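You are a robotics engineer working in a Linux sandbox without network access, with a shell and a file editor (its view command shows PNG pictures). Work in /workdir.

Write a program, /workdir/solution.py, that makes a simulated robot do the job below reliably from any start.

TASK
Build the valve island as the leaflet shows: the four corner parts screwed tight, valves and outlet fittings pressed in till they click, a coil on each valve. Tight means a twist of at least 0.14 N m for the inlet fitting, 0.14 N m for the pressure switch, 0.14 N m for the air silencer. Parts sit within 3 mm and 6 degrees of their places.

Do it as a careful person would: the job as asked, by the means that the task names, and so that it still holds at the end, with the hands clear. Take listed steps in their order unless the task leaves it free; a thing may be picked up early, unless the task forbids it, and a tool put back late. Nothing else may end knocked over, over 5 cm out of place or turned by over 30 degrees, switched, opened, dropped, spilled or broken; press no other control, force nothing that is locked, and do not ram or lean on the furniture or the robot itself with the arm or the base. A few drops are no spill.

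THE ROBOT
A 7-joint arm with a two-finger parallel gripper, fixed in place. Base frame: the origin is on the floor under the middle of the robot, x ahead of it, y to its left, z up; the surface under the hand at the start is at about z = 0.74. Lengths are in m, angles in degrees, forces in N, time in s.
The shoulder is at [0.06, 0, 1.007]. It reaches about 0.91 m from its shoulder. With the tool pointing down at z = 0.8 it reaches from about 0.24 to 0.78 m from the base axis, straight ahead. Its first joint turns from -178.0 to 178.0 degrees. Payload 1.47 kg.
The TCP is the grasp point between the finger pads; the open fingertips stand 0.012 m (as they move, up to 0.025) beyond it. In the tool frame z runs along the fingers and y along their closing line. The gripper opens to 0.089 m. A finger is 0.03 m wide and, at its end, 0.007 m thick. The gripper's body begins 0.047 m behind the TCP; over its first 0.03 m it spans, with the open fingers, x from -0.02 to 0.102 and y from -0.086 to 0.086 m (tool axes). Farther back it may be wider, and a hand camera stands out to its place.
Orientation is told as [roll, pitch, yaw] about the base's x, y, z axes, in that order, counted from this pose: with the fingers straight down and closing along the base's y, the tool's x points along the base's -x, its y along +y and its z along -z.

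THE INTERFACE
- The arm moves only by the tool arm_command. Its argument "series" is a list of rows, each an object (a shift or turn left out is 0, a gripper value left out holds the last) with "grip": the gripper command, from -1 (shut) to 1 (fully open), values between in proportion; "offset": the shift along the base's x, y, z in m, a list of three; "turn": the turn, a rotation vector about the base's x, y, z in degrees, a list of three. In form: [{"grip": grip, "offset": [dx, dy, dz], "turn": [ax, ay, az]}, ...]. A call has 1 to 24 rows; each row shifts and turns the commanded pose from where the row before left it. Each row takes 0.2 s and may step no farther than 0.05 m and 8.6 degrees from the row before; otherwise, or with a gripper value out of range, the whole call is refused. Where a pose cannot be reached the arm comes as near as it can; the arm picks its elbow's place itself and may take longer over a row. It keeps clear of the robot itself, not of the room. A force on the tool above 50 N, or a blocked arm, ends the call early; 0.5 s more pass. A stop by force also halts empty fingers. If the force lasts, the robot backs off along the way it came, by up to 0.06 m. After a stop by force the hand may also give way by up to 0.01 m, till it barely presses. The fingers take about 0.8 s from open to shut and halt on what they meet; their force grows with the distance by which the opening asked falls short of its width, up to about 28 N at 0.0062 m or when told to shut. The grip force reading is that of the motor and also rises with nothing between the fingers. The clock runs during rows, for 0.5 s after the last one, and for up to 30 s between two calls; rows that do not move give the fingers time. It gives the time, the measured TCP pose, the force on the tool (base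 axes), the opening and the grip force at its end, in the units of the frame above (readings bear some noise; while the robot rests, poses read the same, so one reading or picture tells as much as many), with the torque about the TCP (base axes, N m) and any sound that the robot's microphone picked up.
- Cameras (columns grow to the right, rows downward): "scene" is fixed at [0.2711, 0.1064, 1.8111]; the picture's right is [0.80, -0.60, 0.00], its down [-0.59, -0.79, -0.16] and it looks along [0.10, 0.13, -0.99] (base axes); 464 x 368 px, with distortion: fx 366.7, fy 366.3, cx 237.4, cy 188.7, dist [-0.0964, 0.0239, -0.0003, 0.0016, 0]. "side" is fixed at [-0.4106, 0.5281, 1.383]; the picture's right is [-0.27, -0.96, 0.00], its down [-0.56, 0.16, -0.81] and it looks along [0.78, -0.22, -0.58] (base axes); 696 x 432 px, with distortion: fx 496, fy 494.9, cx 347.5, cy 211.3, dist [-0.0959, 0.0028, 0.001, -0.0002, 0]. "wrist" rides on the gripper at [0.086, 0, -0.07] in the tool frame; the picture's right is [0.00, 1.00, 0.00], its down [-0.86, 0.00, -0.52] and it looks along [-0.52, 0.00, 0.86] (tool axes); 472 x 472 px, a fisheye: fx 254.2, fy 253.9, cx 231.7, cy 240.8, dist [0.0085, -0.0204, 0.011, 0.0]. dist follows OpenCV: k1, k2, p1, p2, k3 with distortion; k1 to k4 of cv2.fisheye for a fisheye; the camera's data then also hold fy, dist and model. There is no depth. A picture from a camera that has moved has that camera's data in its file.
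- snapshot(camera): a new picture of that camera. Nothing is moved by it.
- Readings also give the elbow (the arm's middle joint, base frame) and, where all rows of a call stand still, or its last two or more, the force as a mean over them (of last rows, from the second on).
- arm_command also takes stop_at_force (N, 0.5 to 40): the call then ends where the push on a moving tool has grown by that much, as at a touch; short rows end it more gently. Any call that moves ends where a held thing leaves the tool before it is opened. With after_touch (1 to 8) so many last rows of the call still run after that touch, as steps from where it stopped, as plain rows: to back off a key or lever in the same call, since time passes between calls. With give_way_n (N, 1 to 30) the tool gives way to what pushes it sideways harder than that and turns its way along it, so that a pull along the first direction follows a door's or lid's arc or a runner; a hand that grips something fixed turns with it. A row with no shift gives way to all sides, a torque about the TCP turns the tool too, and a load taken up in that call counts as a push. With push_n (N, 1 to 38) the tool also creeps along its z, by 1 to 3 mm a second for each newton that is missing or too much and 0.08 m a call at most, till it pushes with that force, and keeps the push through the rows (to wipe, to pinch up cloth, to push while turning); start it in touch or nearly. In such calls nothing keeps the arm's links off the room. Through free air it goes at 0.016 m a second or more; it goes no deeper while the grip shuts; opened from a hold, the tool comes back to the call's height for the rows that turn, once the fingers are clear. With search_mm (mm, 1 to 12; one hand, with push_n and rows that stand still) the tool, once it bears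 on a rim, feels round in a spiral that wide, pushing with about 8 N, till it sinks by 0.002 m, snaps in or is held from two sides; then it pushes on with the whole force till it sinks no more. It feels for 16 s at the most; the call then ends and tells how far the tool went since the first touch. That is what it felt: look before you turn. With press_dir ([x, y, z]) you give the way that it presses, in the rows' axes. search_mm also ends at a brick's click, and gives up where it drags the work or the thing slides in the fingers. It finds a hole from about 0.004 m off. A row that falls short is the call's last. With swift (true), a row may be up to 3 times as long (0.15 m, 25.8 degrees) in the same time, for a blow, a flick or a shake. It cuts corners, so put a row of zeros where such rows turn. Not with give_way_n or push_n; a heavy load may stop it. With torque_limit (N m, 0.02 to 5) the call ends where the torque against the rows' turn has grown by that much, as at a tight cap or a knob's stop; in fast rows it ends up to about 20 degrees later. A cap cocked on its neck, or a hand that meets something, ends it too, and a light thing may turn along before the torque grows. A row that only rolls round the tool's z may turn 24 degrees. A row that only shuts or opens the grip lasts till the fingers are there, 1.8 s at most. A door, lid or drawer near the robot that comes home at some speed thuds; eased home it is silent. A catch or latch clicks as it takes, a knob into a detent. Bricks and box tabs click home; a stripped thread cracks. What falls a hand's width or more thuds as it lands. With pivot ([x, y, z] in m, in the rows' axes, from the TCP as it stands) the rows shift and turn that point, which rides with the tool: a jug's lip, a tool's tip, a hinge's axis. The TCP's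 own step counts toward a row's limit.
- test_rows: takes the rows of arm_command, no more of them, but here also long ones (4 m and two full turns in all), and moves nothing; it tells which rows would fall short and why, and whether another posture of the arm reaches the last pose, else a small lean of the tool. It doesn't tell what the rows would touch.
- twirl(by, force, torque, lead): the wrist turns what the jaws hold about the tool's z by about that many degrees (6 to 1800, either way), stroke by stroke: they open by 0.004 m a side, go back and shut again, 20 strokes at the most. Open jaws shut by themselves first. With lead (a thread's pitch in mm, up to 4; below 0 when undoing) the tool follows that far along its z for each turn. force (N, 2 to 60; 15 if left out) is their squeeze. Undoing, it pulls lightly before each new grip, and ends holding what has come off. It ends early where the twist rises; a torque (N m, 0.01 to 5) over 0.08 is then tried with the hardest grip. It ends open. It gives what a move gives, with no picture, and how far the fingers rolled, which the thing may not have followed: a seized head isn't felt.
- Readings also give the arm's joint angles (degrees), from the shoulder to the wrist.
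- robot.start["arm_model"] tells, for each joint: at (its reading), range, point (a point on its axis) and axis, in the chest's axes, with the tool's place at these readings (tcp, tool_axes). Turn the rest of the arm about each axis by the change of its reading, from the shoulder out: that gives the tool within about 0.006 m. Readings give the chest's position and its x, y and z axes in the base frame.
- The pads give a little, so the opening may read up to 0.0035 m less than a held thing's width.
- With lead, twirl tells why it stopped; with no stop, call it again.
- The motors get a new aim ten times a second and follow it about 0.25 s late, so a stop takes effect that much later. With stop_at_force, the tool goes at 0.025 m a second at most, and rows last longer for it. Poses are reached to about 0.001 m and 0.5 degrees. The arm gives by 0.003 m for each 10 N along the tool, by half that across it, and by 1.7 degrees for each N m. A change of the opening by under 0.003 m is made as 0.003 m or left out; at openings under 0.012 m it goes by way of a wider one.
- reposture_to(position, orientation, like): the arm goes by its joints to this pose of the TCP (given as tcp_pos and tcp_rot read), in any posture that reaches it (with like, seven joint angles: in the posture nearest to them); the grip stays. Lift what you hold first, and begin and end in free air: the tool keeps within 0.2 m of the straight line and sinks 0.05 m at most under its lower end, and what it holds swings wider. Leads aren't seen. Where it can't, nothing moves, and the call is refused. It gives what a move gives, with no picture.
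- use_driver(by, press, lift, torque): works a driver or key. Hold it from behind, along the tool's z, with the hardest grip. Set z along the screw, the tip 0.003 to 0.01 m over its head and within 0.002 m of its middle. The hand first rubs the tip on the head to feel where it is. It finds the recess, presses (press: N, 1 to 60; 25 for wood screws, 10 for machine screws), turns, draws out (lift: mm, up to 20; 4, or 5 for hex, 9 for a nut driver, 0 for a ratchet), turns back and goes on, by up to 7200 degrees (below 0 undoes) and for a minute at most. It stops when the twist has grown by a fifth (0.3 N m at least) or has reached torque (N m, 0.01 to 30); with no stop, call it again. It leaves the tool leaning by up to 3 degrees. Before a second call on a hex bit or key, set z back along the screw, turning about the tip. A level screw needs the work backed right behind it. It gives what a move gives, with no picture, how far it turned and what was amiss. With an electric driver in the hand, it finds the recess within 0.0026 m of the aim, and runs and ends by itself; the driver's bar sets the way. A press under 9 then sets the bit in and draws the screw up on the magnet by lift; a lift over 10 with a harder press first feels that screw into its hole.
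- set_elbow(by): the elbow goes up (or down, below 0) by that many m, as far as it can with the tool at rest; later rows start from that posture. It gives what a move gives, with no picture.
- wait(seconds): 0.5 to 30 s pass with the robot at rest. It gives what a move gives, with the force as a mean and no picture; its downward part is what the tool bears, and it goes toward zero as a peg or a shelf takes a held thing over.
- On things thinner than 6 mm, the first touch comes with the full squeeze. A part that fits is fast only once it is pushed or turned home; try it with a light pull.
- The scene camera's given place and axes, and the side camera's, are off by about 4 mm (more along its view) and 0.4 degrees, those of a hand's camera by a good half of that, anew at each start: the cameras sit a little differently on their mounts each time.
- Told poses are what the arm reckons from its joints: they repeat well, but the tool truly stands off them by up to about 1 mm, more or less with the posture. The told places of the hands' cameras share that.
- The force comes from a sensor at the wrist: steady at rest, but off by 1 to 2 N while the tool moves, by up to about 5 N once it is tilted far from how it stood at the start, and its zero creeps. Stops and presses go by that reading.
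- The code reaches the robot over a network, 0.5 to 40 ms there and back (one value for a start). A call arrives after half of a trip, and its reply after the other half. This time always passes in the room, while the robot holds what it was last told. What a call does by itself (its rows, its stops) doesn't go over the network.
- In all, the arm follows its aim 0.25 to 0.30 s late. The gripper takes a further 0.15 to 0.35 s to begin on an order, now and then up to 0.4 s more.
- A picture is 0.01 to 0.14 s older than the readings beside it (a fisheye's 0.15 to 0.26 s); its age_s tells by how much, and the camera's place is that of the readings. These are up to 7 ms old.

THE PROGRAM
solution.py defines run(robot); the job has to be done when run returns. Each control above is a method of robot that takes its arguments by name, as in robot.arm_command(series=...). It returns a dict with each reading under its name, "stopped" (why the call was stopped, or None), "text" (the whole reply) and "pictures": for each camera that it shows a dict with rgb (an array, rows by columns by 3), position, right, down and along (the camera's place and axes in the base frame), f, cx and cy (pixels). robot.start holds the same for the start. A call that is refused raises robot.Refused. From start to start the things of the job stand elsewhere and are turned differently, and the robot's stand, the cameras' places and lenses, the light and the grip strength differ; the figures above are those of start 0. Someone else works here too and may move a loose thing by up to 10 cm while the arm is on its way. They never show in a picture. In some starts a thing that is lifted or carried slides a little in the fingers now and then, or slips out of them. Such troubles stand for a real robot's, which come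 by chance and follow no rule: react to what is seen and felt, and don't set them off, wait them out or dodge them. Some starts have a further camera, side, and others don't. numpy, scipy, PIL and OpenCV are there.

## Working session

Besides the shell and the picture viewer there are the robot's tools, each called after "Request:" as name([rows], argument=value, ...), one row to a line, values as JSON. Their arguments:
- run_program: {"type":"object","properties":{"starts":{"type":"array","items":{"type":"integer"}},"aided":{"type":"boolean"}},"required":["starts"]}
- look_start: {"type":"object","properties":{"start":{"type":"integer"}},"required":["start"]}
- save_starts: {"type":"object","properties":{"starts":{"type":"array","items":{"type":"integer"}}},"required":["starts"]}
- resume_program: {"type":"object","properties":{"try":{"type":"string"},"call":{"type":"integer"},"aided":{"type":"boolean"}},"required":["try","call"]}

Start 0 reads:
t: 0.0
tcp_pos: [0.1788, 0.4283, 1.0859]
tcp_rot: [0.0, 0.0, 0.0]
contact_force: [0.0, 0.0, 0.0]
ft_torque: [0.0, 0.0, 0.0]
width: 0.0888
gripper_force: 0.0
joint angles: [72.9, -6.6, 1.4, 104.7, 0.2, 81.9, -105.6]
elbow: [0.0641, 0.0181, 1.3039]
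chest position: [0.0, -0.0, 1.007]
chest axes: [[1.0, -0.0002, 0.0], [0.0002, 1.0, 0.0], [0.0, 0.0, 1.0]]
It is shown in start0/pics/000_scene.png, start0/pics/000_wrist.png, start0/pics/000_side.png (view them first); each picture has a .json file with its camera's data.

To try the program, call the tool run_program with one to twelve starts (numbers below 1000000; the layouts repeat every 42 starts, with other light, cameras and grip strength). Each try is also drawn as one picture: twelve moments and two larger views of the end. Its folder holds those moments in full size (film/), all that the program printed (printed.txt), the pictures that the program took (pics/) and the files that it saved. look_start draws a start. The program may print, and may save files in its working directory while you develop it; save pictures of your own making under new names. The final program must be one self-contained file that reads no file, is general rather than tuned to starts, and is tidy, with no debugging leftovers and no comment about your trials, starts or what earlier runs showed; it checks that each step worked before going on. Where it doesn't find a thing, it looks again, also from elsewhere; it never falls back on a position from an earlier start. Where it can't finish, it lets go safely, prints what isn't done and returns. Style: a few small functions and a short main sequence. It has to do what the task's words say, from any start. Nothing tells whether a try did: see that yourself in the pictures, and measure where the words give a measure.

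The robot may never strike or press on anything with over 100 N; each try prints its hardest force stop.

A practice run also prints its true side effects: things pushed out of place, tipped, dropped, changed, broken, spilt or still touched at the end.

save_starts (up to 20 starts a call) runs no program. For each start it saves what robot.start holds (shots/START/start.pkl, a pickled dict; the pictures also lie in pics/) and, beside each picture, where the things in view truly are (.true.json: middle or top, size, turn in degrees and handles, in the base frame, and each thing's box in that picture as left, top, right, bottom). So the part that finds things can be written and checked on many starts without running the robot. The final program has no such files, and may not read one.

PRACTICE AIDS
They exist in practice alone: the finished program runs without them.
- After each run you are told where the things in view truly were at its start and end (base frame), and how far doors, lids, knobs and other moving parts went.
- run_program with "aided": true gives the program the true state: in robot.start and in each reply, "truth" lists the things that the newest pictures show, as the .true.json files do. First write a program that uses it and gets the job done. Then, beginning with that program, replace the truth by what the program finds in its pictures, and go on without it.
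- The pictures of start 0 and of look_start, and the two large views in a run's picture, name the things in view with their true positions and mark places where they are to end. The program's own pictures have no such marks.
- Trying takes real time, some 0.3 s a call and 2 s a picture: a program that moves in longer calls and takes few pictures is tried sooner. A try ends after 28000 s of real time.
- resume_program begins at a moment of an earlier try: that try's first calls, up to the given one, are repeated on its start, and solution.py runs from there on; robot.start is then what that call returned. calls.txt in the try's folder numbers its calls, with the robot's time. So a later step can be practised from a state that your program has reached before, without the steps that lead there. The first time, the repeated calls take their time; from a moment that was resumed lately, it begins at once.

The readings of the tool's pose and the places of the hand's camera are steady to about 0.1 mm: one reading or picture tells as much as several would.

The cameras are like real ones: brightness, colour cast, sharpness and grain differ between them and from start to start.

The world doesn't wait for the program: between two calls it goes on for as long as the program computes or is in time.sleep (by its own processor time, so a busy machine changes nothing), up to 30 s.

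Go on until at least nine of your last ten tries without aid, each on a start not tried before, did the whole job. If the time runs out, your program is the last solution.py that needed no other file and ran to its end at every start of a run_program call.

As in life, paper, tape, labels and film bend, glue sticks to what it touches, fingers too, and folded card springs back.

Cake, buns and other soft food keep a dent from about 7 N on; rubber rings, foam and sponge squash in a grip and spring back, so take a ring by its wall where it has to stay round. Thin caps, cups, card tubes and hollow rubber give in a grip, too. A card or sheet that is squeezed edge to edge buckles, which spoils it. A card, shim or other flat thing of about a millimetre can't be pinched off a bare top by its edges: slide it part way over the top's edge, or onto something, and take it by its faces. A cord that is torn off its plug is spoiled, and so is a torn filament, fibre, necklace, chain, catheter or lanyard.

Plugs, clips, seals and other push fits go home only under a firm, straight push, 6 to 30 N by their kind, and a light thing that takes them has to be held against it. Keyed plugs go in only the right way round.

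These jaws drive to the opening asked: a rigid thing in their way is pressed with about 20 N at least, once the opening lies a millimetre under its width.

```bash
cd /workdir; ls -laR . | head -50; nproc; free -g; python3 -c "import cv2, scipy, numpy; print(cv2.__version__, scipy.__version__, numpy.__version__)"; pip list 2>/dev/null | head -80
```

```text
.:
total 16
drwxr-xr-x  4 agent agent 4096 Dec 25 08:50 .
drwxr-xr-x 22 root  root  4096 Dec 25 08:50 ..
drwxr-xr-x  2 agent agent 4096 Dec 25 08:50 pics
drwxr-xr-x  3 agent agent 4096 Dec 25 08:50 start0

./pics:
total 8
drwxr-xr-x 2 agent agent 4096 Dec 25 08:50 .
drwxr-xr-x 4 agent agent 4096 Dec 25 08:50 ..

./start0:
total 12
drwxr-xr-x 3 agent agent 4096 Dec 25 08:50 .
drwxr-xr-x 4 agent agent 4096 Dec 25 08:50 ..
drwxr-xr-x 2 agent agent 4096 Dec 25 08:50 pics

./start0/pics:
total 992
drwxr-xr-x 2 agent agent   4096 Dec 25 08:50 .
drwxr-xr-x 3 agent agent   4096 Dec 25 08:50 ..
-rw-r--r-- 1 agent agent    275 Jan  1  1970 000_scene.json
-rw-r--r-- 1 agent agent 228965 Jan  1  1970 000_scene.png
-rw-r--r-- 1 agent agent    277 Jan  1  1970 000_side.json
-rw-r--r-- 1 agent agent 453821 Jan  1  1970 000_side.png
-rw-r--r-- 1 agent agent    266 Jan  1  1970 000_wrist.json
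-rw-r--r-- 1 agent agent 310662 Jan  1  1970 000_wrist.png
2
               total        used        free      shared  buff/cache   available
Mem:               3           0           3           0           0           3
Swap:              0           0           0
4.12.0 1.16.1 2.3.5
```

View /workdir/start0/pics/000_scene.png

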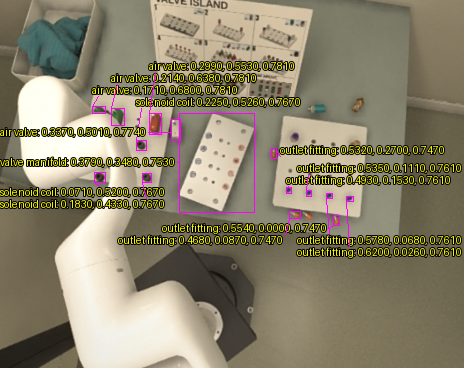

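View /workdir/start0/pics/000_wrist.png

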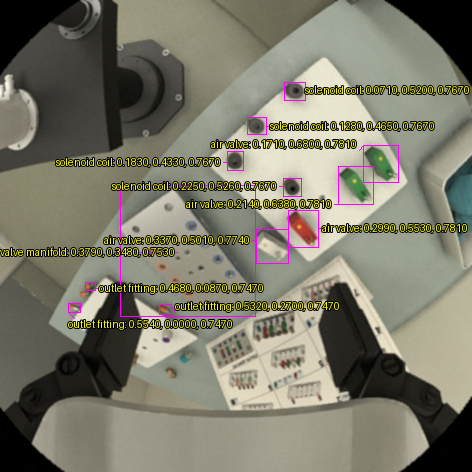

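View /workdir/start0/pics/000_side.png

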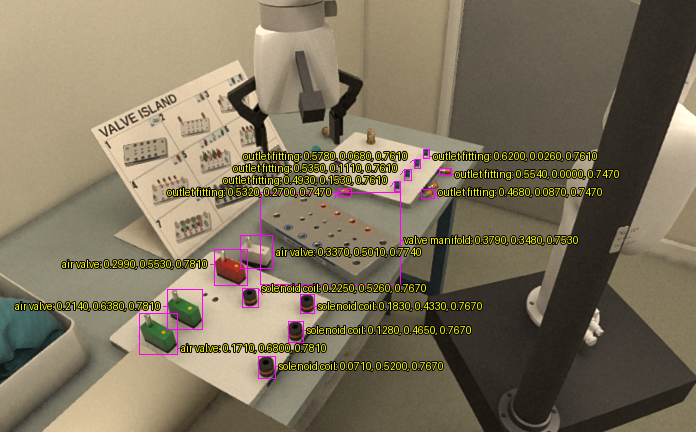

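Request:
save_starts(starts=[0,1,2,3,4,5,6,7,8,9,10,11,12,13,14,15,16,17,18,19])

```text
shots/0: start.pkl, pics/000_scene.true.json, pics/000_wrist.true.json, pics/000_side.true.json
shots/1: start.pkl, pics/000_scene.true.json, pics/000_wrist.true.json, pics/000_side.true.json
shots/2: start.pkl, pics/000_scene.true.json, pics/000_wrist.true.json, pics/000_side.true.json
shots/3: start.pkl, pics/000_scene.true.json, pics/000_wrist.true.json, pics/000_side.true.json
shots/4: start.pkl, pics/000_scene.true.json, pics/000_wrist.true.json, pics/000_side.true.json
shots/5: start.pkl, pics/000_scene.true.json, pics/000_wrist.true.json, pics/000_side.true.json
shots/6: start.pkl, pics/000_scene.true.json, pics/000_wrist.true.json, pics/000_side.true.json
shots/7: start.pkl, pics/000_scene.true.json, pics/000_wrist.true.json, pics/000_side.true.json
shots/8: start.pkl, pics/000_scene.true.json, pics/000_wrist.true.json, pics/000_side.true.json
shots/9: start.pkl, pics/000_scene.true.json, pics/000_wrist.true.json, pics/000_side.true.json
shots/10: start.pkl, pics/000_scene.true.json, pics/000_wrist.true.json, pics/000_side.true.json
shots/11: start.pkl, pics/000_scene.true.json, pics/000_wrist.true.json, pics/000_side.true.json
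shots/12: start.pkl, pics/000_scene.true.json, pics/000_wrist.true.json, pics/000_side.true.json
shots/13: start.pkl, pics/000_scene.true.json, pics/000_wrist.true.json, pics/000_side.true.json
shots/14: start.pkl, pics/000_scene.true.json, pics/000_wrist.true.json, pics/000_side.true.json
shots/15: start.pkl, pics/000_scene.true.json, pics/000_wrist.true.json, pics/000_side.true.json
shots/16: start.pkl, pics/000_scene.true.json, pics/000_wrist.true.json, pics/000_side.true.json
shots/17: start.pkl, pics/000_scene.true.json, pics/000_wrist.true.json, pics/000_side.true.json
shots/18: start.pkl, pics/000_scene.true.json, pics/000_wrist.true.json, pics/000_side.true.json
shots/19: start.pkl, pics/000_scene.true.json, pics/000_wrist.true.json, pics/000_side.true.json
```

```bash
cd /workdir; cat start0/pics/*.json; ls -R shots | head -40
```

```text
{"position": [0.2711, 0.1064, 1.8111], "right": [0.802, -0.5973, 0.0], "down": [-0.5893, -0.7912, -0.1634], "along": [0.0976, 0.131, -0.9866], "f": 366.7, "cx": 237.4, "cy": 188.7, "fy": 366.3, "dist": [-0.0964, 0.0239, -0.0003, 0.0016, 0], "model": "radial", "age_s": 0.015}{"position": [-0.4106, 0.5281, 1.383], "right": [-0.2738, -0.9618, 0.0], "down": [-0.5587, 0.1591, -0.8139], "along": [0.7828, -0.2229, -0.5809], "f": 496.0, "cx": 347.5, "cy": 211.3, "fy": 494.9, "dist": [-0.0959, 0.0028, 0.001, -0.0002, 0], "model": "radial", "age_s": 0.023}{"position": [0.0931, 0.4268, 1.156], "right": [-0.0011, 1.0, 0.0001], "down": [0.8557, 0.0008, 0.5174], "along": [0.5174, 0.0007, -0.8557], "f": 254.2, "cx": 231.7, "cy": 240.8, "fy": 253.9, "dist": [0.0085, -0.0204, 0.011, 0.0], "model": "fisheye", "age_s": 0.202}shots:
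0
1
10
11
12
13
14
15
16
17
18
19
2
3
4
5
6
7
8
9

shots/0:
pics
start.pkl

shots/0/pics:
000_scene.json
000_scene.png
000_scene.true.json
000_side.json
000_side.png
000_side.true.json
000_wrist.json
000_wrist.png
000_wrist.true.json

shots/1:
pics
start.pkl
```

```bash
cd /workdir; mkdir -p v; python3 -c "
import cv2
im=cv2.imread('shots/0/pics/000_side.png')
cv2.imwrite('v/a.png',cv2.resize(im[40:420,80:480],None,fx=3,fy=3,interpolation=cv2.INTER_CUBIC))
im=cv2.imread('shots/0/pics/000_wrist.png')
cv2.imwrite('v/b.png',cv2.resize(im,None,fx=2.5,fy=2.5,interpolation=cv2.INTER_CUBIC))
"
```

```text
(no output)
```

View /workdir/v/a.png

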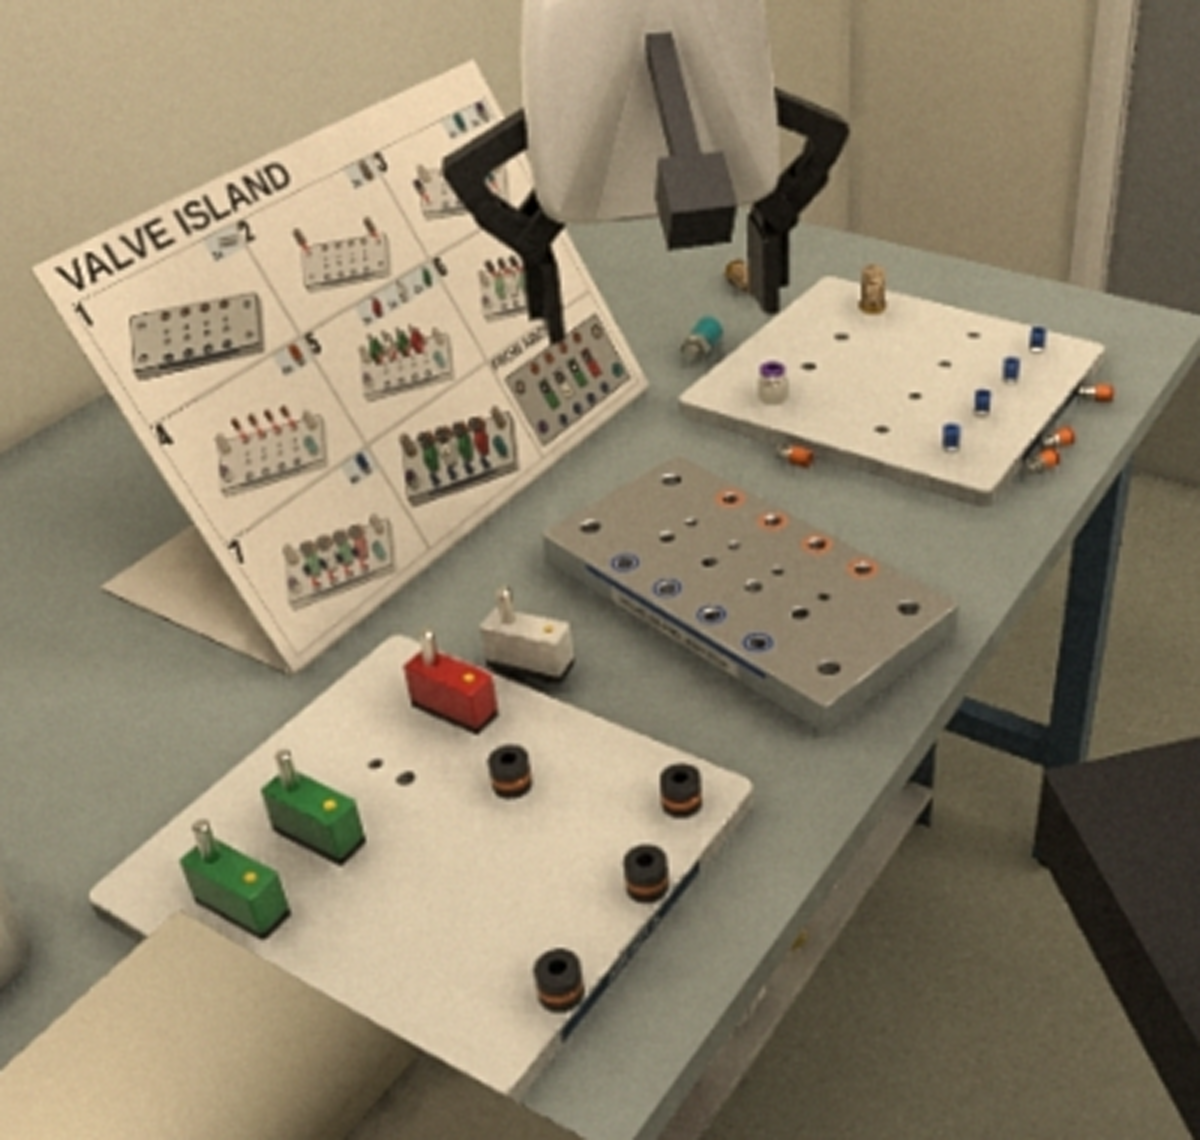

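View /workdir/v/b.png

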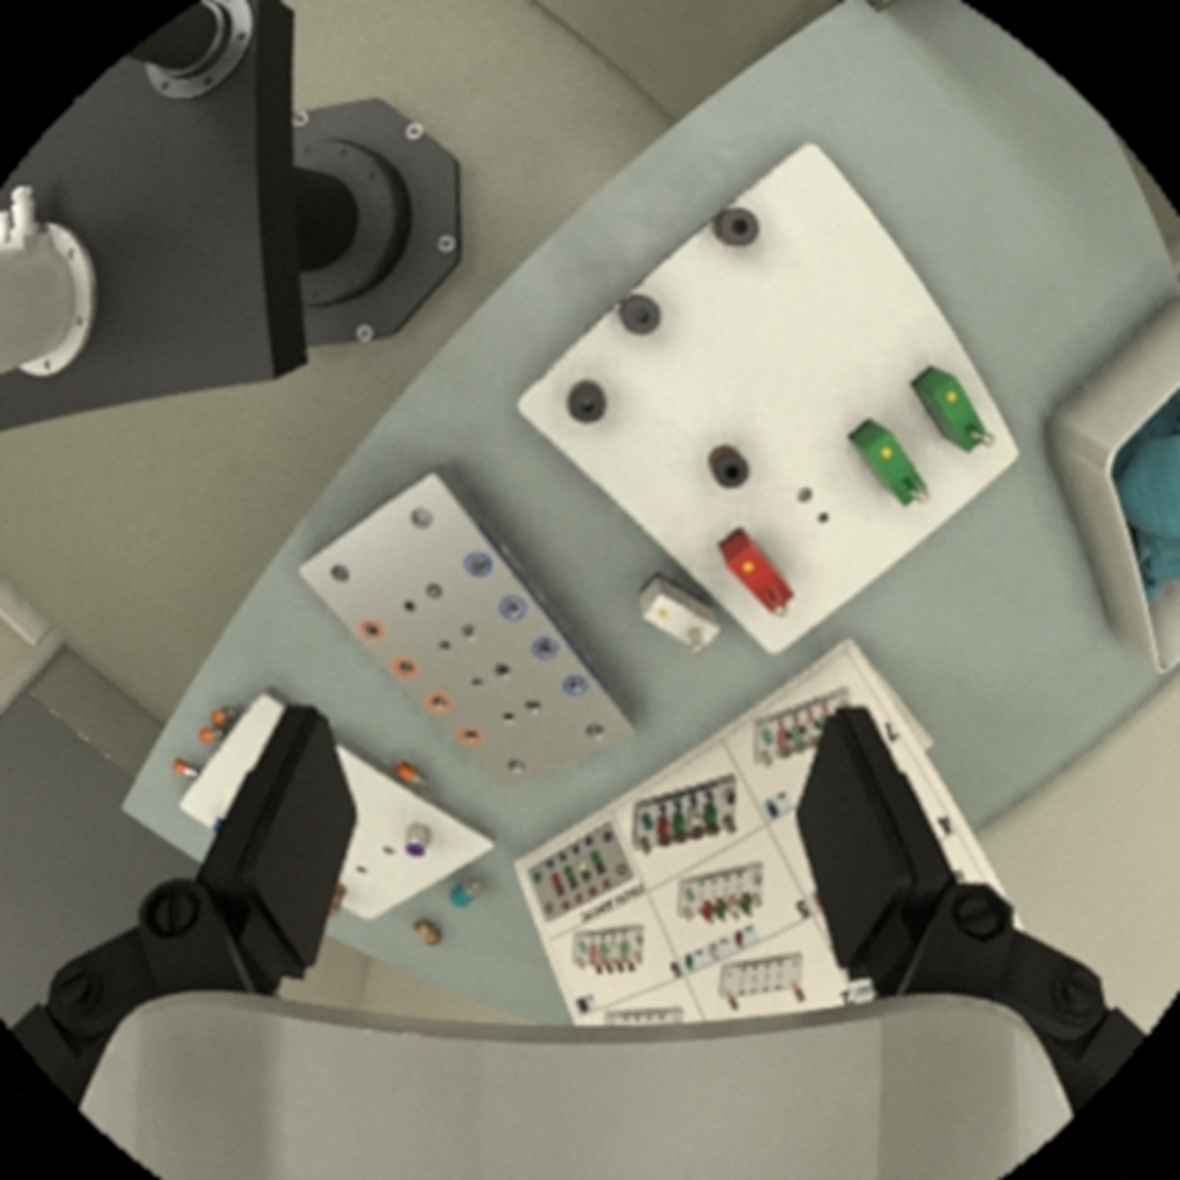

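Request:
save_starts(starts=[20,21,22,23,24,25,26,27,28,29,30,31,32,33,34,35,36,37,38,39])

```text
shots/20: start.pkl, pics/000_scene.true.json, pics/000_wrist.true.json, pics/000_side.true.json
shots/21: start.pkl, pics/000_scene.true.json, pics/000_wrist.true.json, pics/000_side.true.json
shots/22: start.pkl, pics/000_scene.true.json, pics/000_wrist.true.json, pics/000_side.true.json
shots/23: start.pkl, pics/000_scene.true.json, pics/000_wrist.true.json, pics/000_side.true.json
shots/24: start.pkl, pics/000_scene.true.json, pics/000_wrist.true.json, pics/000_side.true.json
shots/25: start.pkl, pics/000_scene.true.json, pics/000_wrist.true.json, pics/000_side.true.json
shots/26: start.pkl, pics/000_scene.true.json, pics/000_wrist.true.json, pics/000_side.true.json
shots/27: start.pkl, pics/000_scene.true.json, pics/000_wrist.true.json, pics/000_side.true.json
shots/28: start.pkl, pics/000_scene.true.json, pics/000_wrist.true.json, pics/000_side.true.json
shots/29: start.pkl, pics/000_scene.true.json, pics/000_wrist.true.json, pics/000_side.true.json
shots/30: start.pkl, pics/000_scene.true.json, pics/000_wrist.true.json, pics/000_side.true.json
shots/31: start.pkl, pics/000_scene.true.json, pics/000_wrist.true.json, pics/000_side.true.json
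shots/32: start.pkl, pics/000_scene.true.json, pics/000_wrist.true.json, pics/000_side.true.json
shots/33: start.pkl, pics/000_scene.true.json, pics/000_wrist.true.json, pics/000_side.true.json
shots/34: start.pkl, pics/000_scene.true.json, pics/000_wrist.true.json, pics/000_side.true.json
shots/35: start.pkl, pics/000_scene.true.json, pics/000_wrist.true.json, pics/000_side.true.json
shots/36: start.pkl, pics/000_scene.true.json, pics/000_wrist.true.json, pics/000_side.true.json
shots/37: start.pkl, pics/000_scene.true.json, pics/000_wrist.true.json, pics/000_side.true.json
shots/38: start.pkl, pics/000_scene.true.json, pics/000_wrist.true.json, pics/000_side.true.json
shots/39: start.pkl, pics/000_scene.true.json, pics/000_wrist.true.json, pics/000_side.true.json
```

```bash
cd /workdir; python3 -c "
import cv2, numpy as np, os
for g in range(2):
    ims=[cv2.imread(f'shots/{i}/pics/000_scene.png') for i in range(g*12,g*12+12)]
    print([i.shape for i in ims])
    ims=[cv2.putText(cv2.resize(i,(464,368)),str(k+g*12),(5,25),0,1,(0,0,255),2) for k,i in enumerate(ims)]
    cv2.imwrite(f'v/m{g}.png',np.vstack([np.hstack(ims[r*4:r*4+4]) for r in range(3)]))
"
```

```text
[(368, 464, 3), (368, 464, 3), (368, 464, 3), (368, 464, 3), (368, 464, 3), (368, 464, 3), (368, 464, 3), (368, 464, 3), (368, 464, 3), (368, 464, 3), (368, 464, 3), (368, 464, 3)]
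[(368, 464, 3), (368, 464, 3), (368, 464, 3), (368, 464, 3), (368, 464, 3), (368, 464, 3), (368, 464, 3), (368, 464, 3), (368, 464, 3), (368, 464, 3), (368, 464, 3), (368, 464, 3)]
```

View /workdir/v/m0.png

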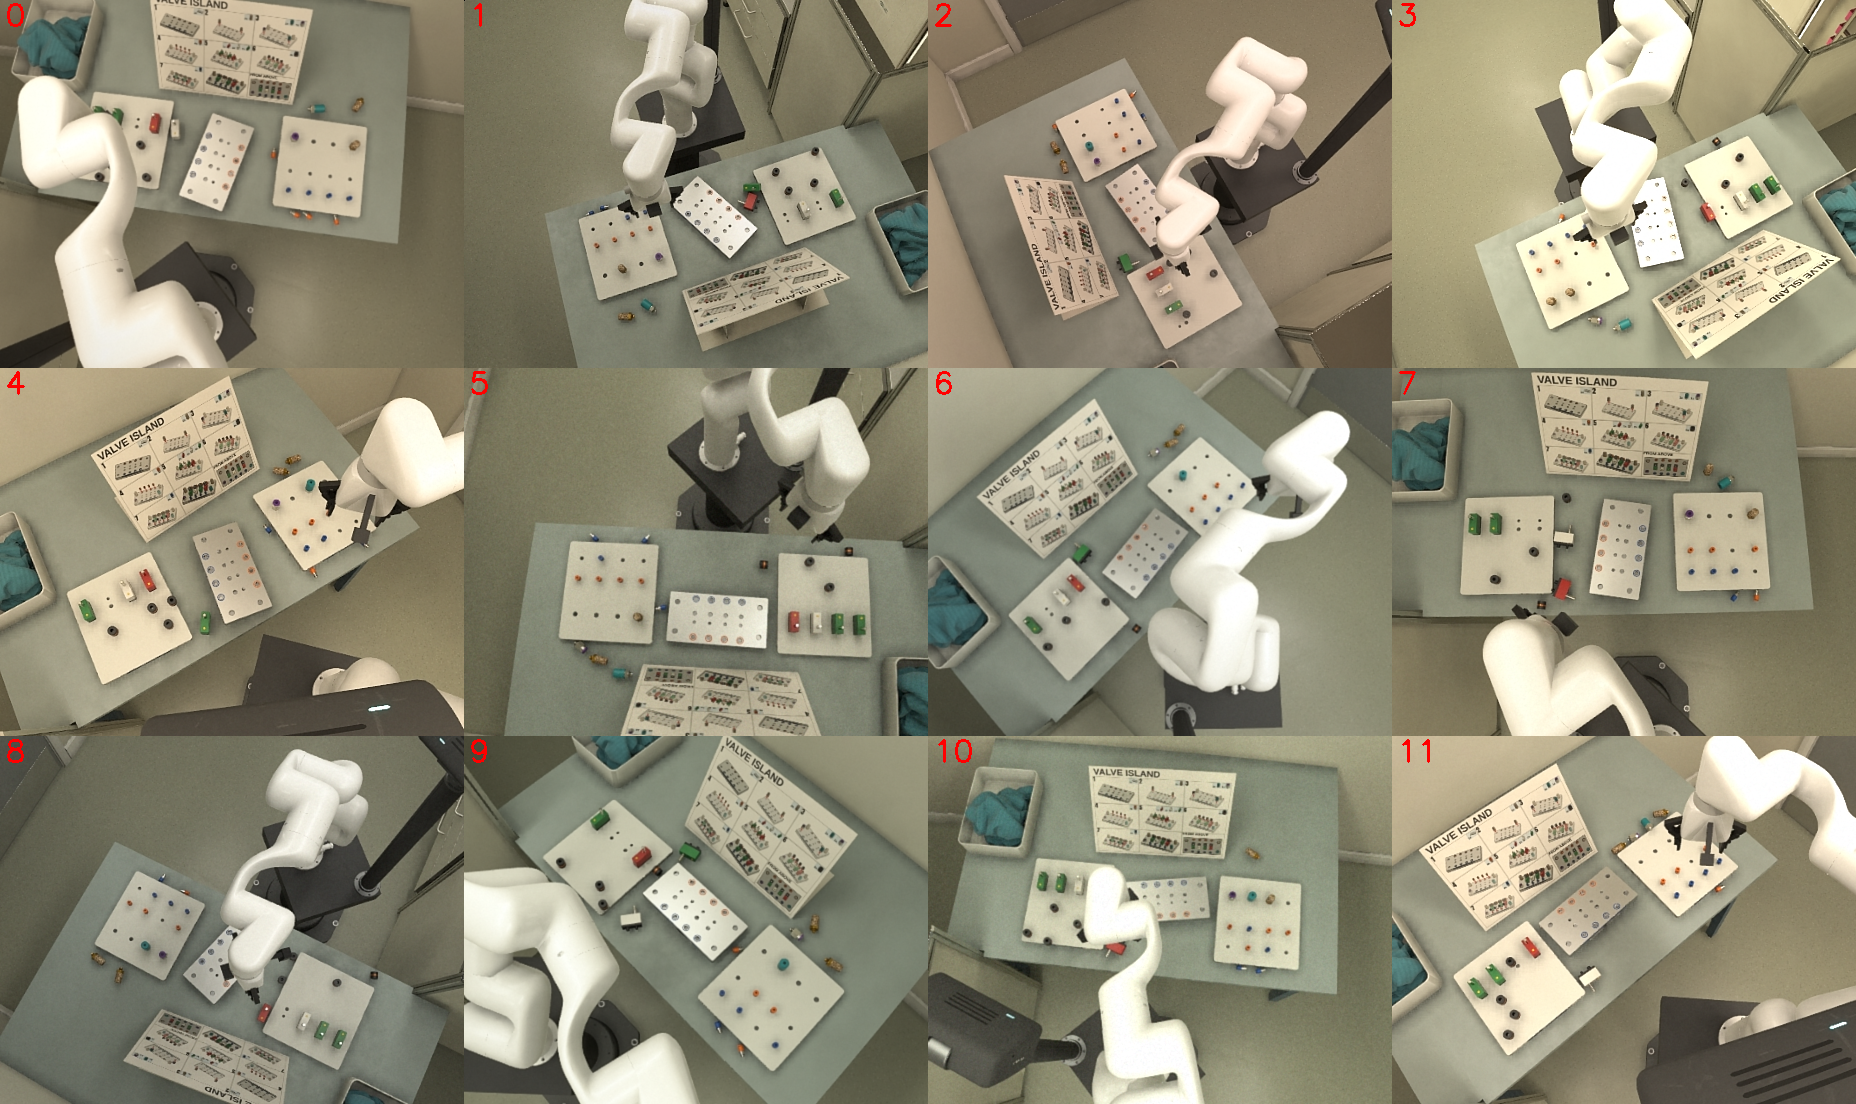

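```bash
cd /workdir; cat > lst.py <<'E'
import json,glob,sys,pickle
import numpy as np
def things(s):
    T={}
    for f in glob.glob(f'shots/{s}/pics/*.true.json'):
        for t in json.load(open(f))['things']:
            T[(t['name'],tuple(t['centre']))]=t
    return list(T.values())
if __name__=='__main__':
    names={}
    for s in range(40):
        T=things(s)
        d=pickle.load(open(f'shots/{s}/start.pkl','rb'))
        print(s,len(T),d['tcp_pos'],d['tcp_rot'],list(d['pictures']))
        for t in sorted(T,key=lambda t:t['name']):
            names.setdefault(t['name'],set()).add(tuple(t['size']))
            if t['name']=='valve manifold' or (t['name'] in('air valve','solenoid coil') and t['foot_top_z'][0]<0.745 and s<12): print('    ',t['name'],t['centre'],t['yaw'],t['tilt'],t['foot_top_z'])
    print(names)
E
python3 lst.py
```

```text
0 16 [0.1788, 0.4283, 1.0859] [0.0, 0.0, 0.0] ['scene', 'wrist', 'side']
     air valve [0.337, 0.501, 0.774] -34.0 0 [0.74, 0.809]
     valve manifold [0.379, 0.348, 0.753] -148.0 0 [0.74, 0.767]
1 16 [0.4368, -0.1719, 1.0243] [0.0, 0.0, 0.0] ['scene', 'wrist', 'side']
     air valve [0.384, 0.154, 0.774] -15.0 34 [0.733, 0.816]
     air valve [0.421, 0.132, 0.751] 57.0 90 [0.74, 0.762]
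     valve manifold [0.436, 0.002, 0.753] 29.0 0 [0.74, 0.767]
2 16 [0.4508, 0.2198, 0.9917] [0.0, -0.2, 0.3] ['scene', 'wrist', 'side']
     air valve [0.577, 0.16, 0.751] 175.0 90 [0.74, 0.762]
     valve manifold [0.444, 0.02, 0.753] -81.0 0 [0.74, 0.767]
3 16 [0.4561, -0.0814, 1.0297] [0.1, 0.0, 0.0] ['scene', 'wrist', 'side']
     air valve [0.485, 0.225, 0.774] 88.0 0 [0.74, 0.809]
     solenoid coil [0.278, 0.389, 0.751] 98.0 90 [0.735, 0.767]
     solenoid coil [0.362, 0.215, 0.751] -45.0 0 [0.74, 0.762]
     valve manifold [0.43, 0.057, 0.753] -15.0 0 [0.74, 0.767]
4 16 [0.3791, 0.0984, 1.0843] [0.0, 0.1, 0.0] ['scene', 'wrist', 'side']
     air valve [0.148, 0.37, 0.774] -79.0 0 [0.74, 0.809]
     valve manifold [0.307, 0.343, 0.753] -145.0 0 [0.74, 0.767]
5 16 [0.1574, 0.351, 1.0407] [0.1, 0.0, 0.0] ['scene', 'wrist', 'side']
     solenoid coil [-0.004, 0.485, 0.751] 133.0 90 [0.735, 0.767]
     solenoid coil [0.207, 0.347, 0.751] 134.0 90 [0.74, 0.762]
     valve manifold [0.41, 0.375, 0.753] -46.0 0 [0.74, 0.767]
6 16 [0.4584, -0.0647, 1.0751] [0.0, 0.1, 0.3] ['scene', 'wrist', 'side']
     air valve [0.399, 0.484, 0.751] 51.0 90 [0.74, 0.762]
     solenoid coil [0.158, 0.3, 0.751] -36.0 90 [0.74, 0.762]
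     valve manifold [0.395, 0.274, 0.753] -38.0 0 [0.74, 0.767]
7 16 [0.1247, 0.3577, 1.0938] [0.0, -0.1, -0.1] ['scene', 'wrist', 'side']
     air valve [0.289, 0.584, 0.751] 55.0 90 [0.74, 0.762]
     air valve [0.183, 0.476, 0.753] -66.0 103 [0.734, 0.771]
     solenoid coil [0.371, 0.661, 0.751] 107.0 0 [0.74, 0.762]
     solenoid coil [0.109, 0.492, 0.751] 26.0 90 [0.74, 0.762]
     valve manifold [0.372, 0.444, 0.753] 36.0 0 [0.74, 0.767]
8 16 [0.3942, 0.3602, 1.0846] [0.0, 0.0, 0.0] ['scene', 'wrist', 'side']
     air valve [0.362, 0.463, 0.774] 136.0 0 [0.74, 0.809]
     solenoid coil [-0.008, 0.461, 0.751] 157.0 90 [0.74, 0.762]
     solenoid coil [0.275, 0.383, 0.751] 28.0 0 [0.74, 0.762]
     solenoid coil [0.216, 0.324, 0.751] 33.0 0 [0.74, 0.762]
     valve manifold [0.415, 0.266, 0.753] 29.0 0 [0.74, 0.767]
9 16 [0.4399, -0.144, 0.9882] [0.0, 0.0, 0.1] ['scene', 'wrist', 'side']
     air valve [0.286, 0.324, 0.751] 98.0 90 [0.74, 0.762]
     air valve [0.439, 0.523, 0.751] -122.0 90 [0.74, 0.762]
     solenoid coil [0.351, 0.468, 0.751] -133.0 90 [0.735, 0.767]
     valve manifold [0.458, 0.344, 0.753] -45.0 0 [0.74, 0.767]
10 16 [0.2254, 0.3139, 1.0265] [-0.1, 0.0, 0.0] ['scene', 'wrist', 'side']
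     air valve [0.184, 0.331, 0.751] -156.0 90 [0.74, 0.762]
     valve manifold [0.401, 0.354, 0.753] 145.0 0 [0.74, 0.767]
11 16 [0.4474, 0.1672, 1.0538] [0.0, 0.0, 0.0] ['scene', 'wrist', 'side']
     air valve [0.193, 0.412, 0.751] -140.0 90 [0.74, 0.762]
     valve manifold [0.397, 0.442, 0.753] -41.0 0 [0.74, 0.767]
12 16 [0.4465, 0.1222, 1.0306] [0.3, 0.1, -0.1] ['scene', 'wrist', 'side']
     valve manifold [0.405, 0.356, 0.753] -109.0 0 [0.74, 0.767]
13 16 [0.2993, 0.3033, 1.0467] [-0.1, 0.0, 0.0] ['scene', 'wrist', 'side']
     valve manifold [0.313, 0.435, 0.753] 72.0 0 [0.74, 0.767]
14 16 [0.4305, 0.3147, 1.0405] [0.0, 0.1, -0.1] ['scene', 'wrist', 'side']
     valve manifold [0.409, 0.326, 0.753] -145.0 0 [0.74, 0.767]
15 16 [0.077, 0.4266, 0.9871] [0.0, 0.0, 0.1] ['scene', 'wrist', 'side']
     valve manifold [0.221, 0.454, 0.753] -67.0 0 [0.74, 0.767]
16 16 [0.1424, 0.3644, 1.0518] [0.0, 0.0, 0.0] ['scene', 'wrist', 'side']
     valve manifold [0.464, 0.314, 0.753] -131.0 0 [0.74, 0.767]
17 16 [0.4427, -0.2737, 1.0963] [0.0, 0.0, 0.0] ['scene', 'wrist', 'side']
     valve manifold [0.44, -0.084, 0.753] -25.0 0 [0.74, 0.767]
18 16 [0.4161, -0.3348, 1.0476] [0.0, 0.0, 0.0] ['scene', 'wrist', 'side']
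     valve manifold [0.408, -0.054, 0.753] 173.0 0 [0.74, 0.767]
19 16 [0.4336, -0.3116, 1.0201] [0.0, 0.0, 0.1] ['scene', 'wrist', 'side']
     valve manifold [0.467, 0.12, 0.753] -90.0 0 [0.74, 0.767]
20 16 [0.4717, 0.0939, 1.0305] [0.0, 0.0, 0.0] ['scene', 'wrist', 'side']
     valve manifold [0.586, 0.082, 0.753] 4.0 0 [0.74, 0.767]
21 16 [0.427, -0.013, 1.0304] [-0.1, -0.1, 0.0] ['scene', 'wrist', 'side']
     valve manifold [0.405, 0.416, 0.753] 36.0 0 [0.74, 0.767]
22 16 [0.3851, 0.0701, 1.0963] [-0.1, 0.0, 0.0] ['scene', 'wrist', 'side']
     valve manifold [0.429, 0.386, 0.753] -147.0 0 [0.74, 0.767]
23 16 [0.3693, 0.1308, 1.0729] [0.0, 0.0, 0.0] ['scene', 'wrist', 'side']
     valve manifold [0.443, 0.163, 0.753] 6.0 0 [0.74, 0.767]
24 16 [0.3205, 0.3363, 1.0026] [0.0, 0.0, 0.0] ['scene', 'wrist', 'side']
     valve manifold [0.483, 0.084, 0.753] 22.0 0 [0.74, 0.767]
25 16 [0.1237, 0.3913, 1.0305] [0.0, 0.0, 0.0] ['scene', 'wrist', 'side']
     valve manifold [0.341, 0.401, 0.753] 59.0 0 [0.74, 0.767]
26 16 [0.1032, 0.3758, 0.9887] [0.0, 0.0, 0.0] ['scene', 'wrist', 'side']
     valve manifold [0.379, 0.334, 0.753] 47.0 0 [0.74, 0.767]
27 16 [0.2663, 0.4208, 1.0132] [0.0, 0.0, 0.0] ['scene', 'wrist', 'side']
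     valve manifold [0.344, 0.343, 0.753] -129.0 0 [0.74, 0.767]
28 16 [0.4138, -0.0244, 1.0286] [-0.1, 0.0, 0.0] ['scene', 'wrist', 'side']
     valve manifold [0.459, -0.087, 0.753] 114.0 0 [0.74, 0.767]
29 16 [0.1454, 0.332, 1.0409] [0.0, -0.1, 0.0] ['scene', 'wrist', 'side']
     valve manifold [0.455, 0.341, 0.753] -39.0 0 [0.74, 0.767]
30 16 [0.2695, 0.4349, 1.0967] [0.0, 0.0, 0.0] ['scene', 'wrist', 'side']
     valve manifold [0.359, 0.298, 0.753] 143.0 0 [0.74, 0.767]
31 16 [0.046, 0.3609, 1.0667] [0.0, -0.1, -0.1] ['scene', 'wrist', 'side']
     valve manifold [0.348, 0.442, 0.753] -41.0 0 [0.74, 0.767]
32 16 [0.2322, 0.4669, 1.0621] [0.0, 0.0, 0.1] ['scene', 'wrist', 'side']
     valve manifold [0.467, 0.368, 0.753] 22.0 0 [0.74, 0.767]
33 16 [0.3278, 0.3935, 0.9972] [0.0, 0.0, 0.0] ['scene', 'wrist', 'side']
     valve manifold [0.376, 0.397, 0.753] -129.0 0 [0.74, 0.767]
34 16 [0.4299, -0.172, 1.0352] [0.0, 0.0, 0.0] ['scene', 'wrist', 'side']
     valve manifold [0.428, -0.056, 0.753] -164.0 0 [0.74, 0.767]
35 16 [0.43, 0.3139, 1.0705] [0.0, 0.0, 0.0] ['scene', 'wrist', 'side']
     valve manifold [0.433, 0.115, 0.753] 158.0 0 [0.74, 0.767]
36 16 [0.2361, 0.304, 1.0906] [0.0, -0.1, 0.0] ['scene', 'wrist', 'side']
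     valve manifold [0.334, 0.422, 0.753] 66.0 0 [0.74, 0.767]
37 16 [0.0514, 0.3927, 1.083] [0.0, 0.0, -0.1] ['scene', 'wrist', 'side']
     valve manifold [0.401, 0.412, 0.753] -180.0 0 [0.74, 0.767]
38 16 [0.4555, -0.2793, 1.0221] [0.0, -0.1, 0.1] ['scene', 'wrist', 'side']
     valve manifold [0.464, 0.062, 0.753] -3.0 0 [0.74, 0.767]
39 16 [0.4158, -0.3351, 1.0341] [0.0, 0.0, 0.0] ['scene', 'wrist', 'side']
     valve manifold [0.477, 0.109, 0.753] 15.0 0 [0.74, 0.767]
{'air valve': {(0.022, 0.054, 0.069)}, 'outlet fitting': {(0.014, 0.014, 0.029)}, 'solenoid coil': {(0.022, 0.022, 0.022)}, 'valve manifold': {(0.27, 0.136, 0.027)}}
```

View /workdir/v/m1.png

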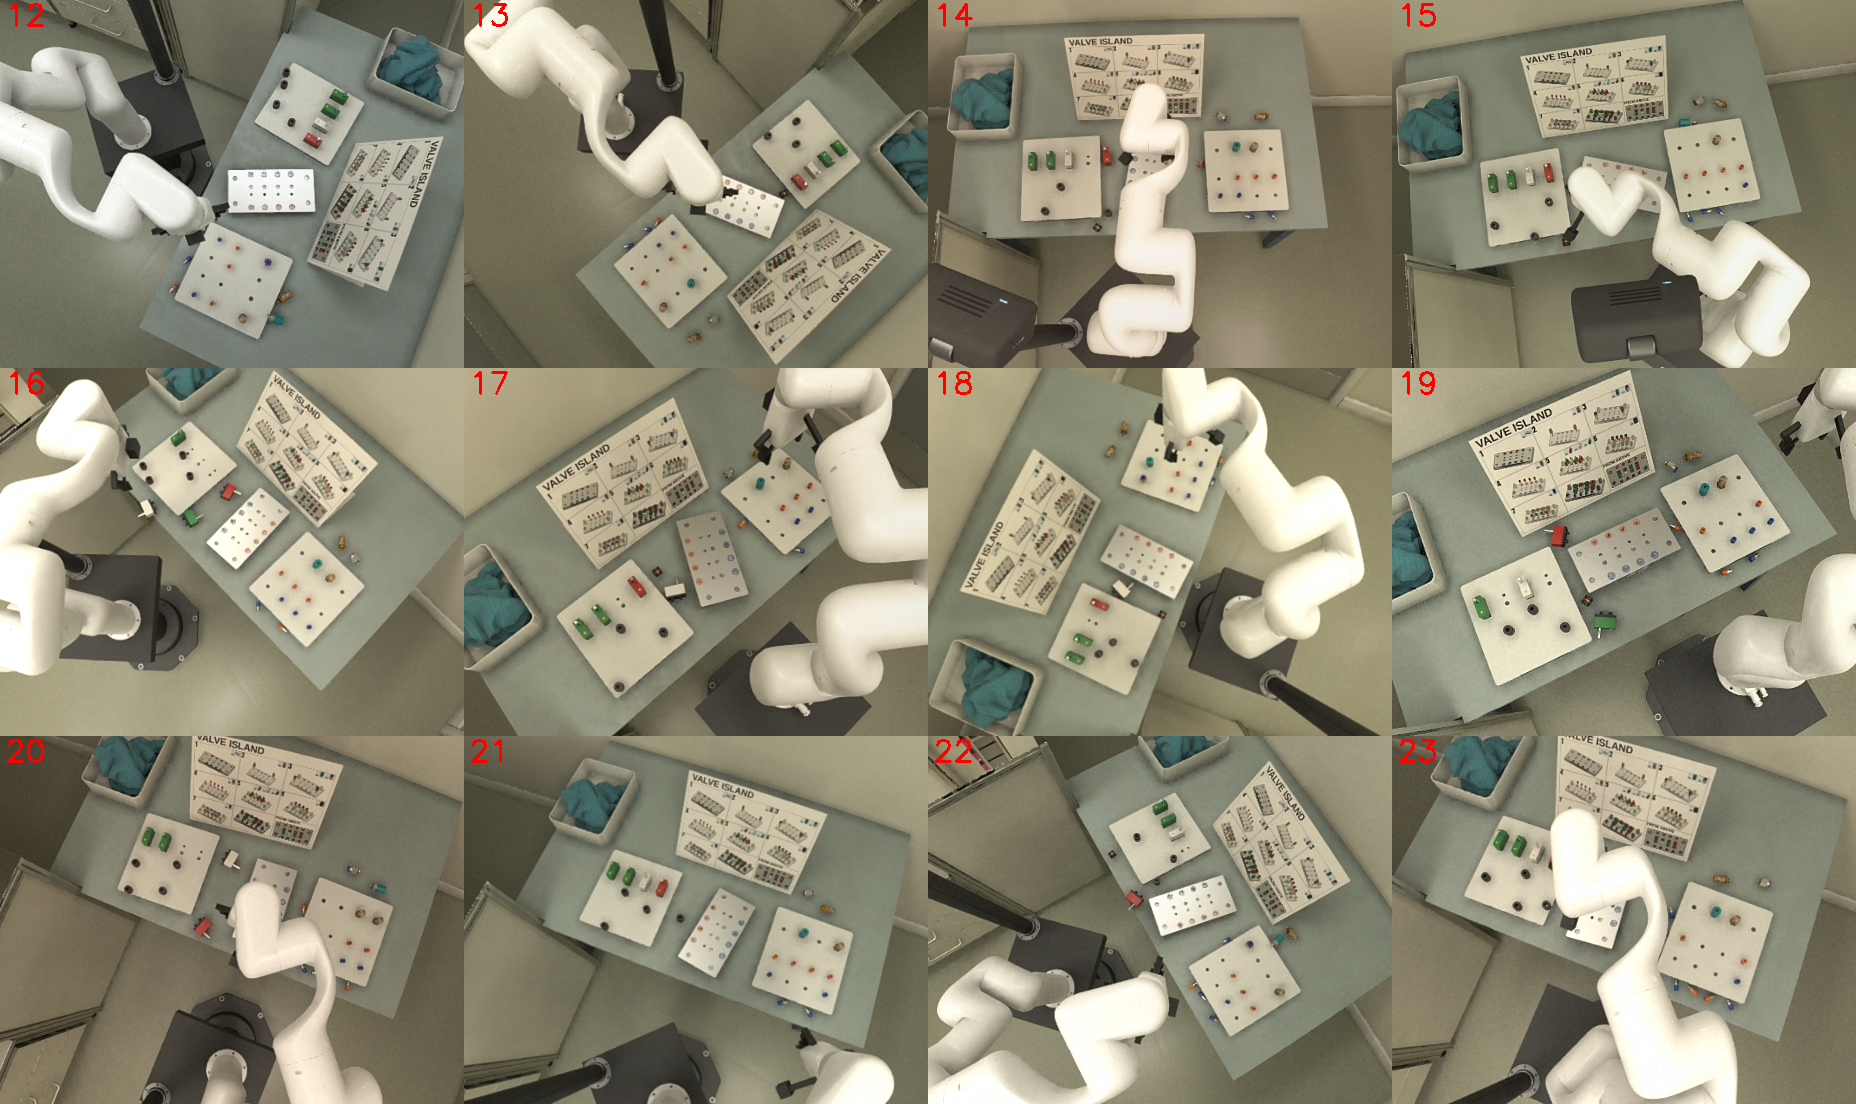

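```bash
cd /workdir; python3 - <<'E'
import pickle, numpy as np
for s in range(0,40,2):
    d=pickle.load(open(f'shots/{s}/start.pkl','rb'))
    w=d['pictures']['wrist']
    print(s,d['tcp_pos'],d['joint angles'],d['arm_model']['point'][0],d['chest position'],np.round(w['position']-d['tcp_pos'],4),w['along'],w['f'],w['cx'],w['cy'])
E
cat > solution.py <<'E'
import numpy as np, time, os, pickle
from scipy.spatial.transform import Rotation as Rot
R0=np.diag([-1.,1,-1])
def rot_of(rpy): return Rot.from_euler('xyz',rpy,degrees=True).as_matrix()@R0
def rpy_of(R): return Rot.from_matrix(R@R0).as_euler('xyz',degrees=True)
def run(robot):
    print(os.getcwd(), os.listdir('.'), os.path.exists('/workdir/lst.py'))
    print([k for k in dir(robot) if not k.startswith('_')])
    print(robot.start.keys())
    print(robot.start.get('truth'))
    st={'r':robot.start}
    def move(p,R,grip=None):
        r=st['r']; p0=np.array(r['tcp_pos']); Ra=rot_of(r['tcp_rot'])
        d=np.array(p)-p0; w=Rot.from_matrix(R@Ra.T).as_rotvec(degrees=True)
        n=int(max(np.ceil(np.linalg.norm(d)/0.045),np.ceil(np.linalg.norm(w)/8),1))
        row={'offset':list(d/n),'turn':list(w/n)}
        if grip is not None: row['grip']=grip
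        t=time.time()
        r=robot.arm_command(series=[row]*n); st['r']=r
        print('real',time.time()-t, list(r.get('pictures',{})));print(r['text'])
    def snap(c='wrist'):
        t=time.time(); r=robot.snapshot(camera=c); print('snap',time.time()-t); print(r['text']); print(r.get('truth'))
    def look(target,az,el,dist,grip=None):
        # camera looks along az, el below horizontal
        R=Rot.from_euler('z',az,degrees=True).as_matrix()@Rot.from_euler('y',el-58.84,degrees=True).as_matrix()@R0
        al=R@np.array([-0.5174,0,0.8557])
        c=np.array(target)-al*dist
        move(c-R@np.array([0.086,0,-0.07]),R,grip); snap()
    look([0.379,0.348,0.767],45,80,0.25)
    look([0.379,0.348,0.767],-58,80,0.17)
    look([0.379,0.348,0.767],-58,60,0.2)
    look([0.379,0.348,0.767],30,60,0.25)
    look([0.56,0.54,0.85],50,45,0.28)
    look([0.60,0.44,0.79],50,45,0.17)
    look([0.50,0.55,0.79],50,45,0.17)
    look([0.379,0.348,0.767],45,80,0.25)
    look([0.60,0.15,0.76],0,80,0.2)
    look([0.68,0.23,0.75],0,70,0.15)
    look([0.48,0.07,0.75],-20,70,0.15)
    look([0.379,0.348,0.767],0,80,0.25)
    look([0.27,0.53,0.77],-30,60,0.17)
    snap('scene')
E
```

```text
0 [0.1788, 0.4283, 1.0859] [72.9, -6.6, 1.4, 104.7, 0.2, 81.9, -105.6] [0.06, 0.0, 0.0] [0.0, -0.0, 1.007] [-0.0857 -0.0015  0.0701] [ 5.174e-01  7.000e-04 -8.557e-01] 254.2 231.7 240.8
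2 [0.4508, 0.2198, 0.9917] [30.8, -5.0, -1.4, 118.5, -0.2, 66.3, -150.7] [0.06, 0.0, 0.0] [-0.0001, -0.0, 1.0072] [-0.0872 -0.0006  0.0696] [ 0.5202  0.0027 -0.8541] 254.2 231.7 240.8
4 [0.3791, 0.0984, 1.0843] [67.0, -36.7, -35.0, 123.0, -20.0, 88.5, -141.7] [0.06, 0.0, 0.0] [0.0001, 0.0, 1.007] [-0.0883 -0.0013  0.0686] [ 0.5161  0.0011 -0.8565] 254.2 231.7 240.8
6 [0.4584, -0.0647, 1.0751] [-95.1, -43.9, 58.9, 111.7, 36.5, 93.9, 137.5] [0.06, 0.0, 0.0] [-0.0, -0.0, 1.0069] [-0.0845  0.0005  0.0704] [ 0.5161  0.0025 -0.8566] 254.2 231.7 240.8
8 [0.3942, 0.3602, 1.0846] [45.8, 2.6, 1.4, 94.6, -0.1, 82.8, -132.8] [0.06, 0.0, 0.0] [-0.0, 0.0001, 1.007] [-0.0854 -0.0011  0.07  ] [ 5.174e-01  1.000e-04 -8.557e-01] 254.2 231.7 240.8
10 [0.2254, 0.3139, 1.0265] [59.0, -24.1, 2.7, 130.4, 1.1, 73.6, -118.8] [0.06, 0.0, 0.0] [0.0, -0.0001, 1.007] [-0.0871  0.0004  0.0702] [ 5.175e-01 -8.000e-04 -8.556e-01] 254.2 231.7 240.8
12 [0.4465, 0.1222, 1.0306] [96.8, -39.0, -60.8, 119.1, -33.3, 83.5, -133.2] [0.06, 0.0, 0.0] [-0.0001, 0.0, 1.007] [-0.0841 -0.0004  0.0702] [ 0.5168  0.0025 -0.8561] 254.2 231.7 240.8
14 [0.4305, 0.3147, 1.0405] [38.3, 1.4, 2.1, 103.2, 0.0, 75.5, -139.5] [0.06, 0.0, 0.0] [0.0, -0.0, 1.0069] [-0.0849  0.      0.0703] [ 0.5151 -0.0024 -0.8571] 254.2 231.7 240.8
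16 [0.1424, 0.3644, 1.0518] [77.8, -20.5, -0.5, 123.5, -0.2, 77.0, -102.6] [0.06, 0.0, 0.0] [-0.0, 0.0001, 1.0071] [-0.0854  0.0008  0.0702] [ 5.173e-01  2.000e-04 -8.558e-01] 254.2 231.7 240.8
18 [0.4161, -0.3348, 1.0476] [-40.1, 1.8, -3.2, 101.6, 0.1, 76.6, 136.7] [0.06, 0.0, 0.0] [-0.0, 0.0001, 1.007] [-0.0856  0.001   0.0702] [ 5.166e-01 -4.000e-04 -8.562e-01] 254.2 231.7 240.8
20 [0.4717, 0.0939, 1.0305] [93.2, -33.6, -64.1, 116.4, -30.3, 81.2, -141.4] [0.06, 0.0, 0.0] [-0.0, 0.0, 1.007] [-0.0843  0.0003  0.0702] [ 0.5165 -0.0009 -0.8563] 254.2 231.7 240.8
22 [0.3851, 0.0701, 1.0963] [80.2, -45.7, -42.8, 119.9, -29.3, 96.2, -136.1] [0.06, 0.0, 0.0] [0.0001, -0.0003, 1.0069] [-0.0863  0.0005  0.0704] [ 0.5174 -0.0025 -0.8557] 254.2 231.7 240.8
24 [0.3205, 0.3363, 1.0026] [51.5, -9.7, 0.7, 121.5, 0.1, 68.2, -127.9] [0.06, 0.0, 0.0] [0.0002, 0.0001, 1.007] [-0.0864  0.0008  0.0701] [ 5.186e-01  8.000e-04 -8.550e-01] 254.2 231.7 240.8
26 [0.1032, 0.3758, 0.9887] [82.9, -18.4, 0.5, 132.0, 0.2, 66.5, -96.7] [0.06, 0.0, 0.0] [0.0001, 0.0001, 1.0071] [-0.0851  0.0008  0.0705] [ 0.5175 -0.0014 -0.8557] 254.2 231.7 240.8
28 [0.4138, -0.0244, 1.0286] [73.6, -52.6, -53.0, 127.0, -39.5, 91.0, -146.0] [0.06, 0.0, 0.0] [0.0002, -0.0, 1.007] [-0.087   0.0007  0.0705] [ 0.5165 -0.0012 -0.8563] 254.2 231.7 240.8
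30 [0.2695, 0.4349, 1.0967] [63.9, 1.1, 0.5, 94.3, 0.0, 84.5, -115.7] [0.06, 0.0, 0.0] [0.0001, -0.0, 1.007] [-0.0847  0.0002  0.0703] [ 0.5177 -0.     -0.8556] 254.2 231.7 240.8
32 [0.2322, 0.4669, 1.0621] [69.9, 3.6, -0.1, 97.1, 0.0, 79.3, -110.3] [0.06, 0.0, 0.0] [-0.0001, -0.0, 1.0069] [-0.0847 -0.0008  0.0703] [ 5.17e-01  5.00e-04 -8.56e-01] 254.2 231.7 240.8
34 [0.4299, -0.172, 1.0352] [-39.4, -14.2, 12.9, 120.1, 3.2, 73.7, 152.2] [0.06, 0.0, 0.0] [0.0, 0.0001, 1.0071] [-0.0866 -0.0008  0.0699] [ 5.181e-01  1.000e-04 -8.553e-01] 254.2 231.7 240.8
36 [0.2361, 0.304, 1.0906] [59.9, -24.5, 0.1, 120.4, 0.0, 84.0, -120.1] [0.06, 0.0, 0.0] [0.0001, -0.0001, 1.0069] [-0.0845  0.0002  0.0698] [ 0.5186  0.0015 -0.855 ] 254.2 231.7 240.8
38 [0.4555, -0.2793, 1.0221] [-32.7, 1.1, -2.6, 106.6, 0.1, 72.3, 144.5] [0.06, 0.0, 0.0] [0.0, -0.0, 1.007] [-0.0872 -0.0001  0.0703] [ 0.517   0.0018 -0.856 ] 254.2 231.7 240.8
```

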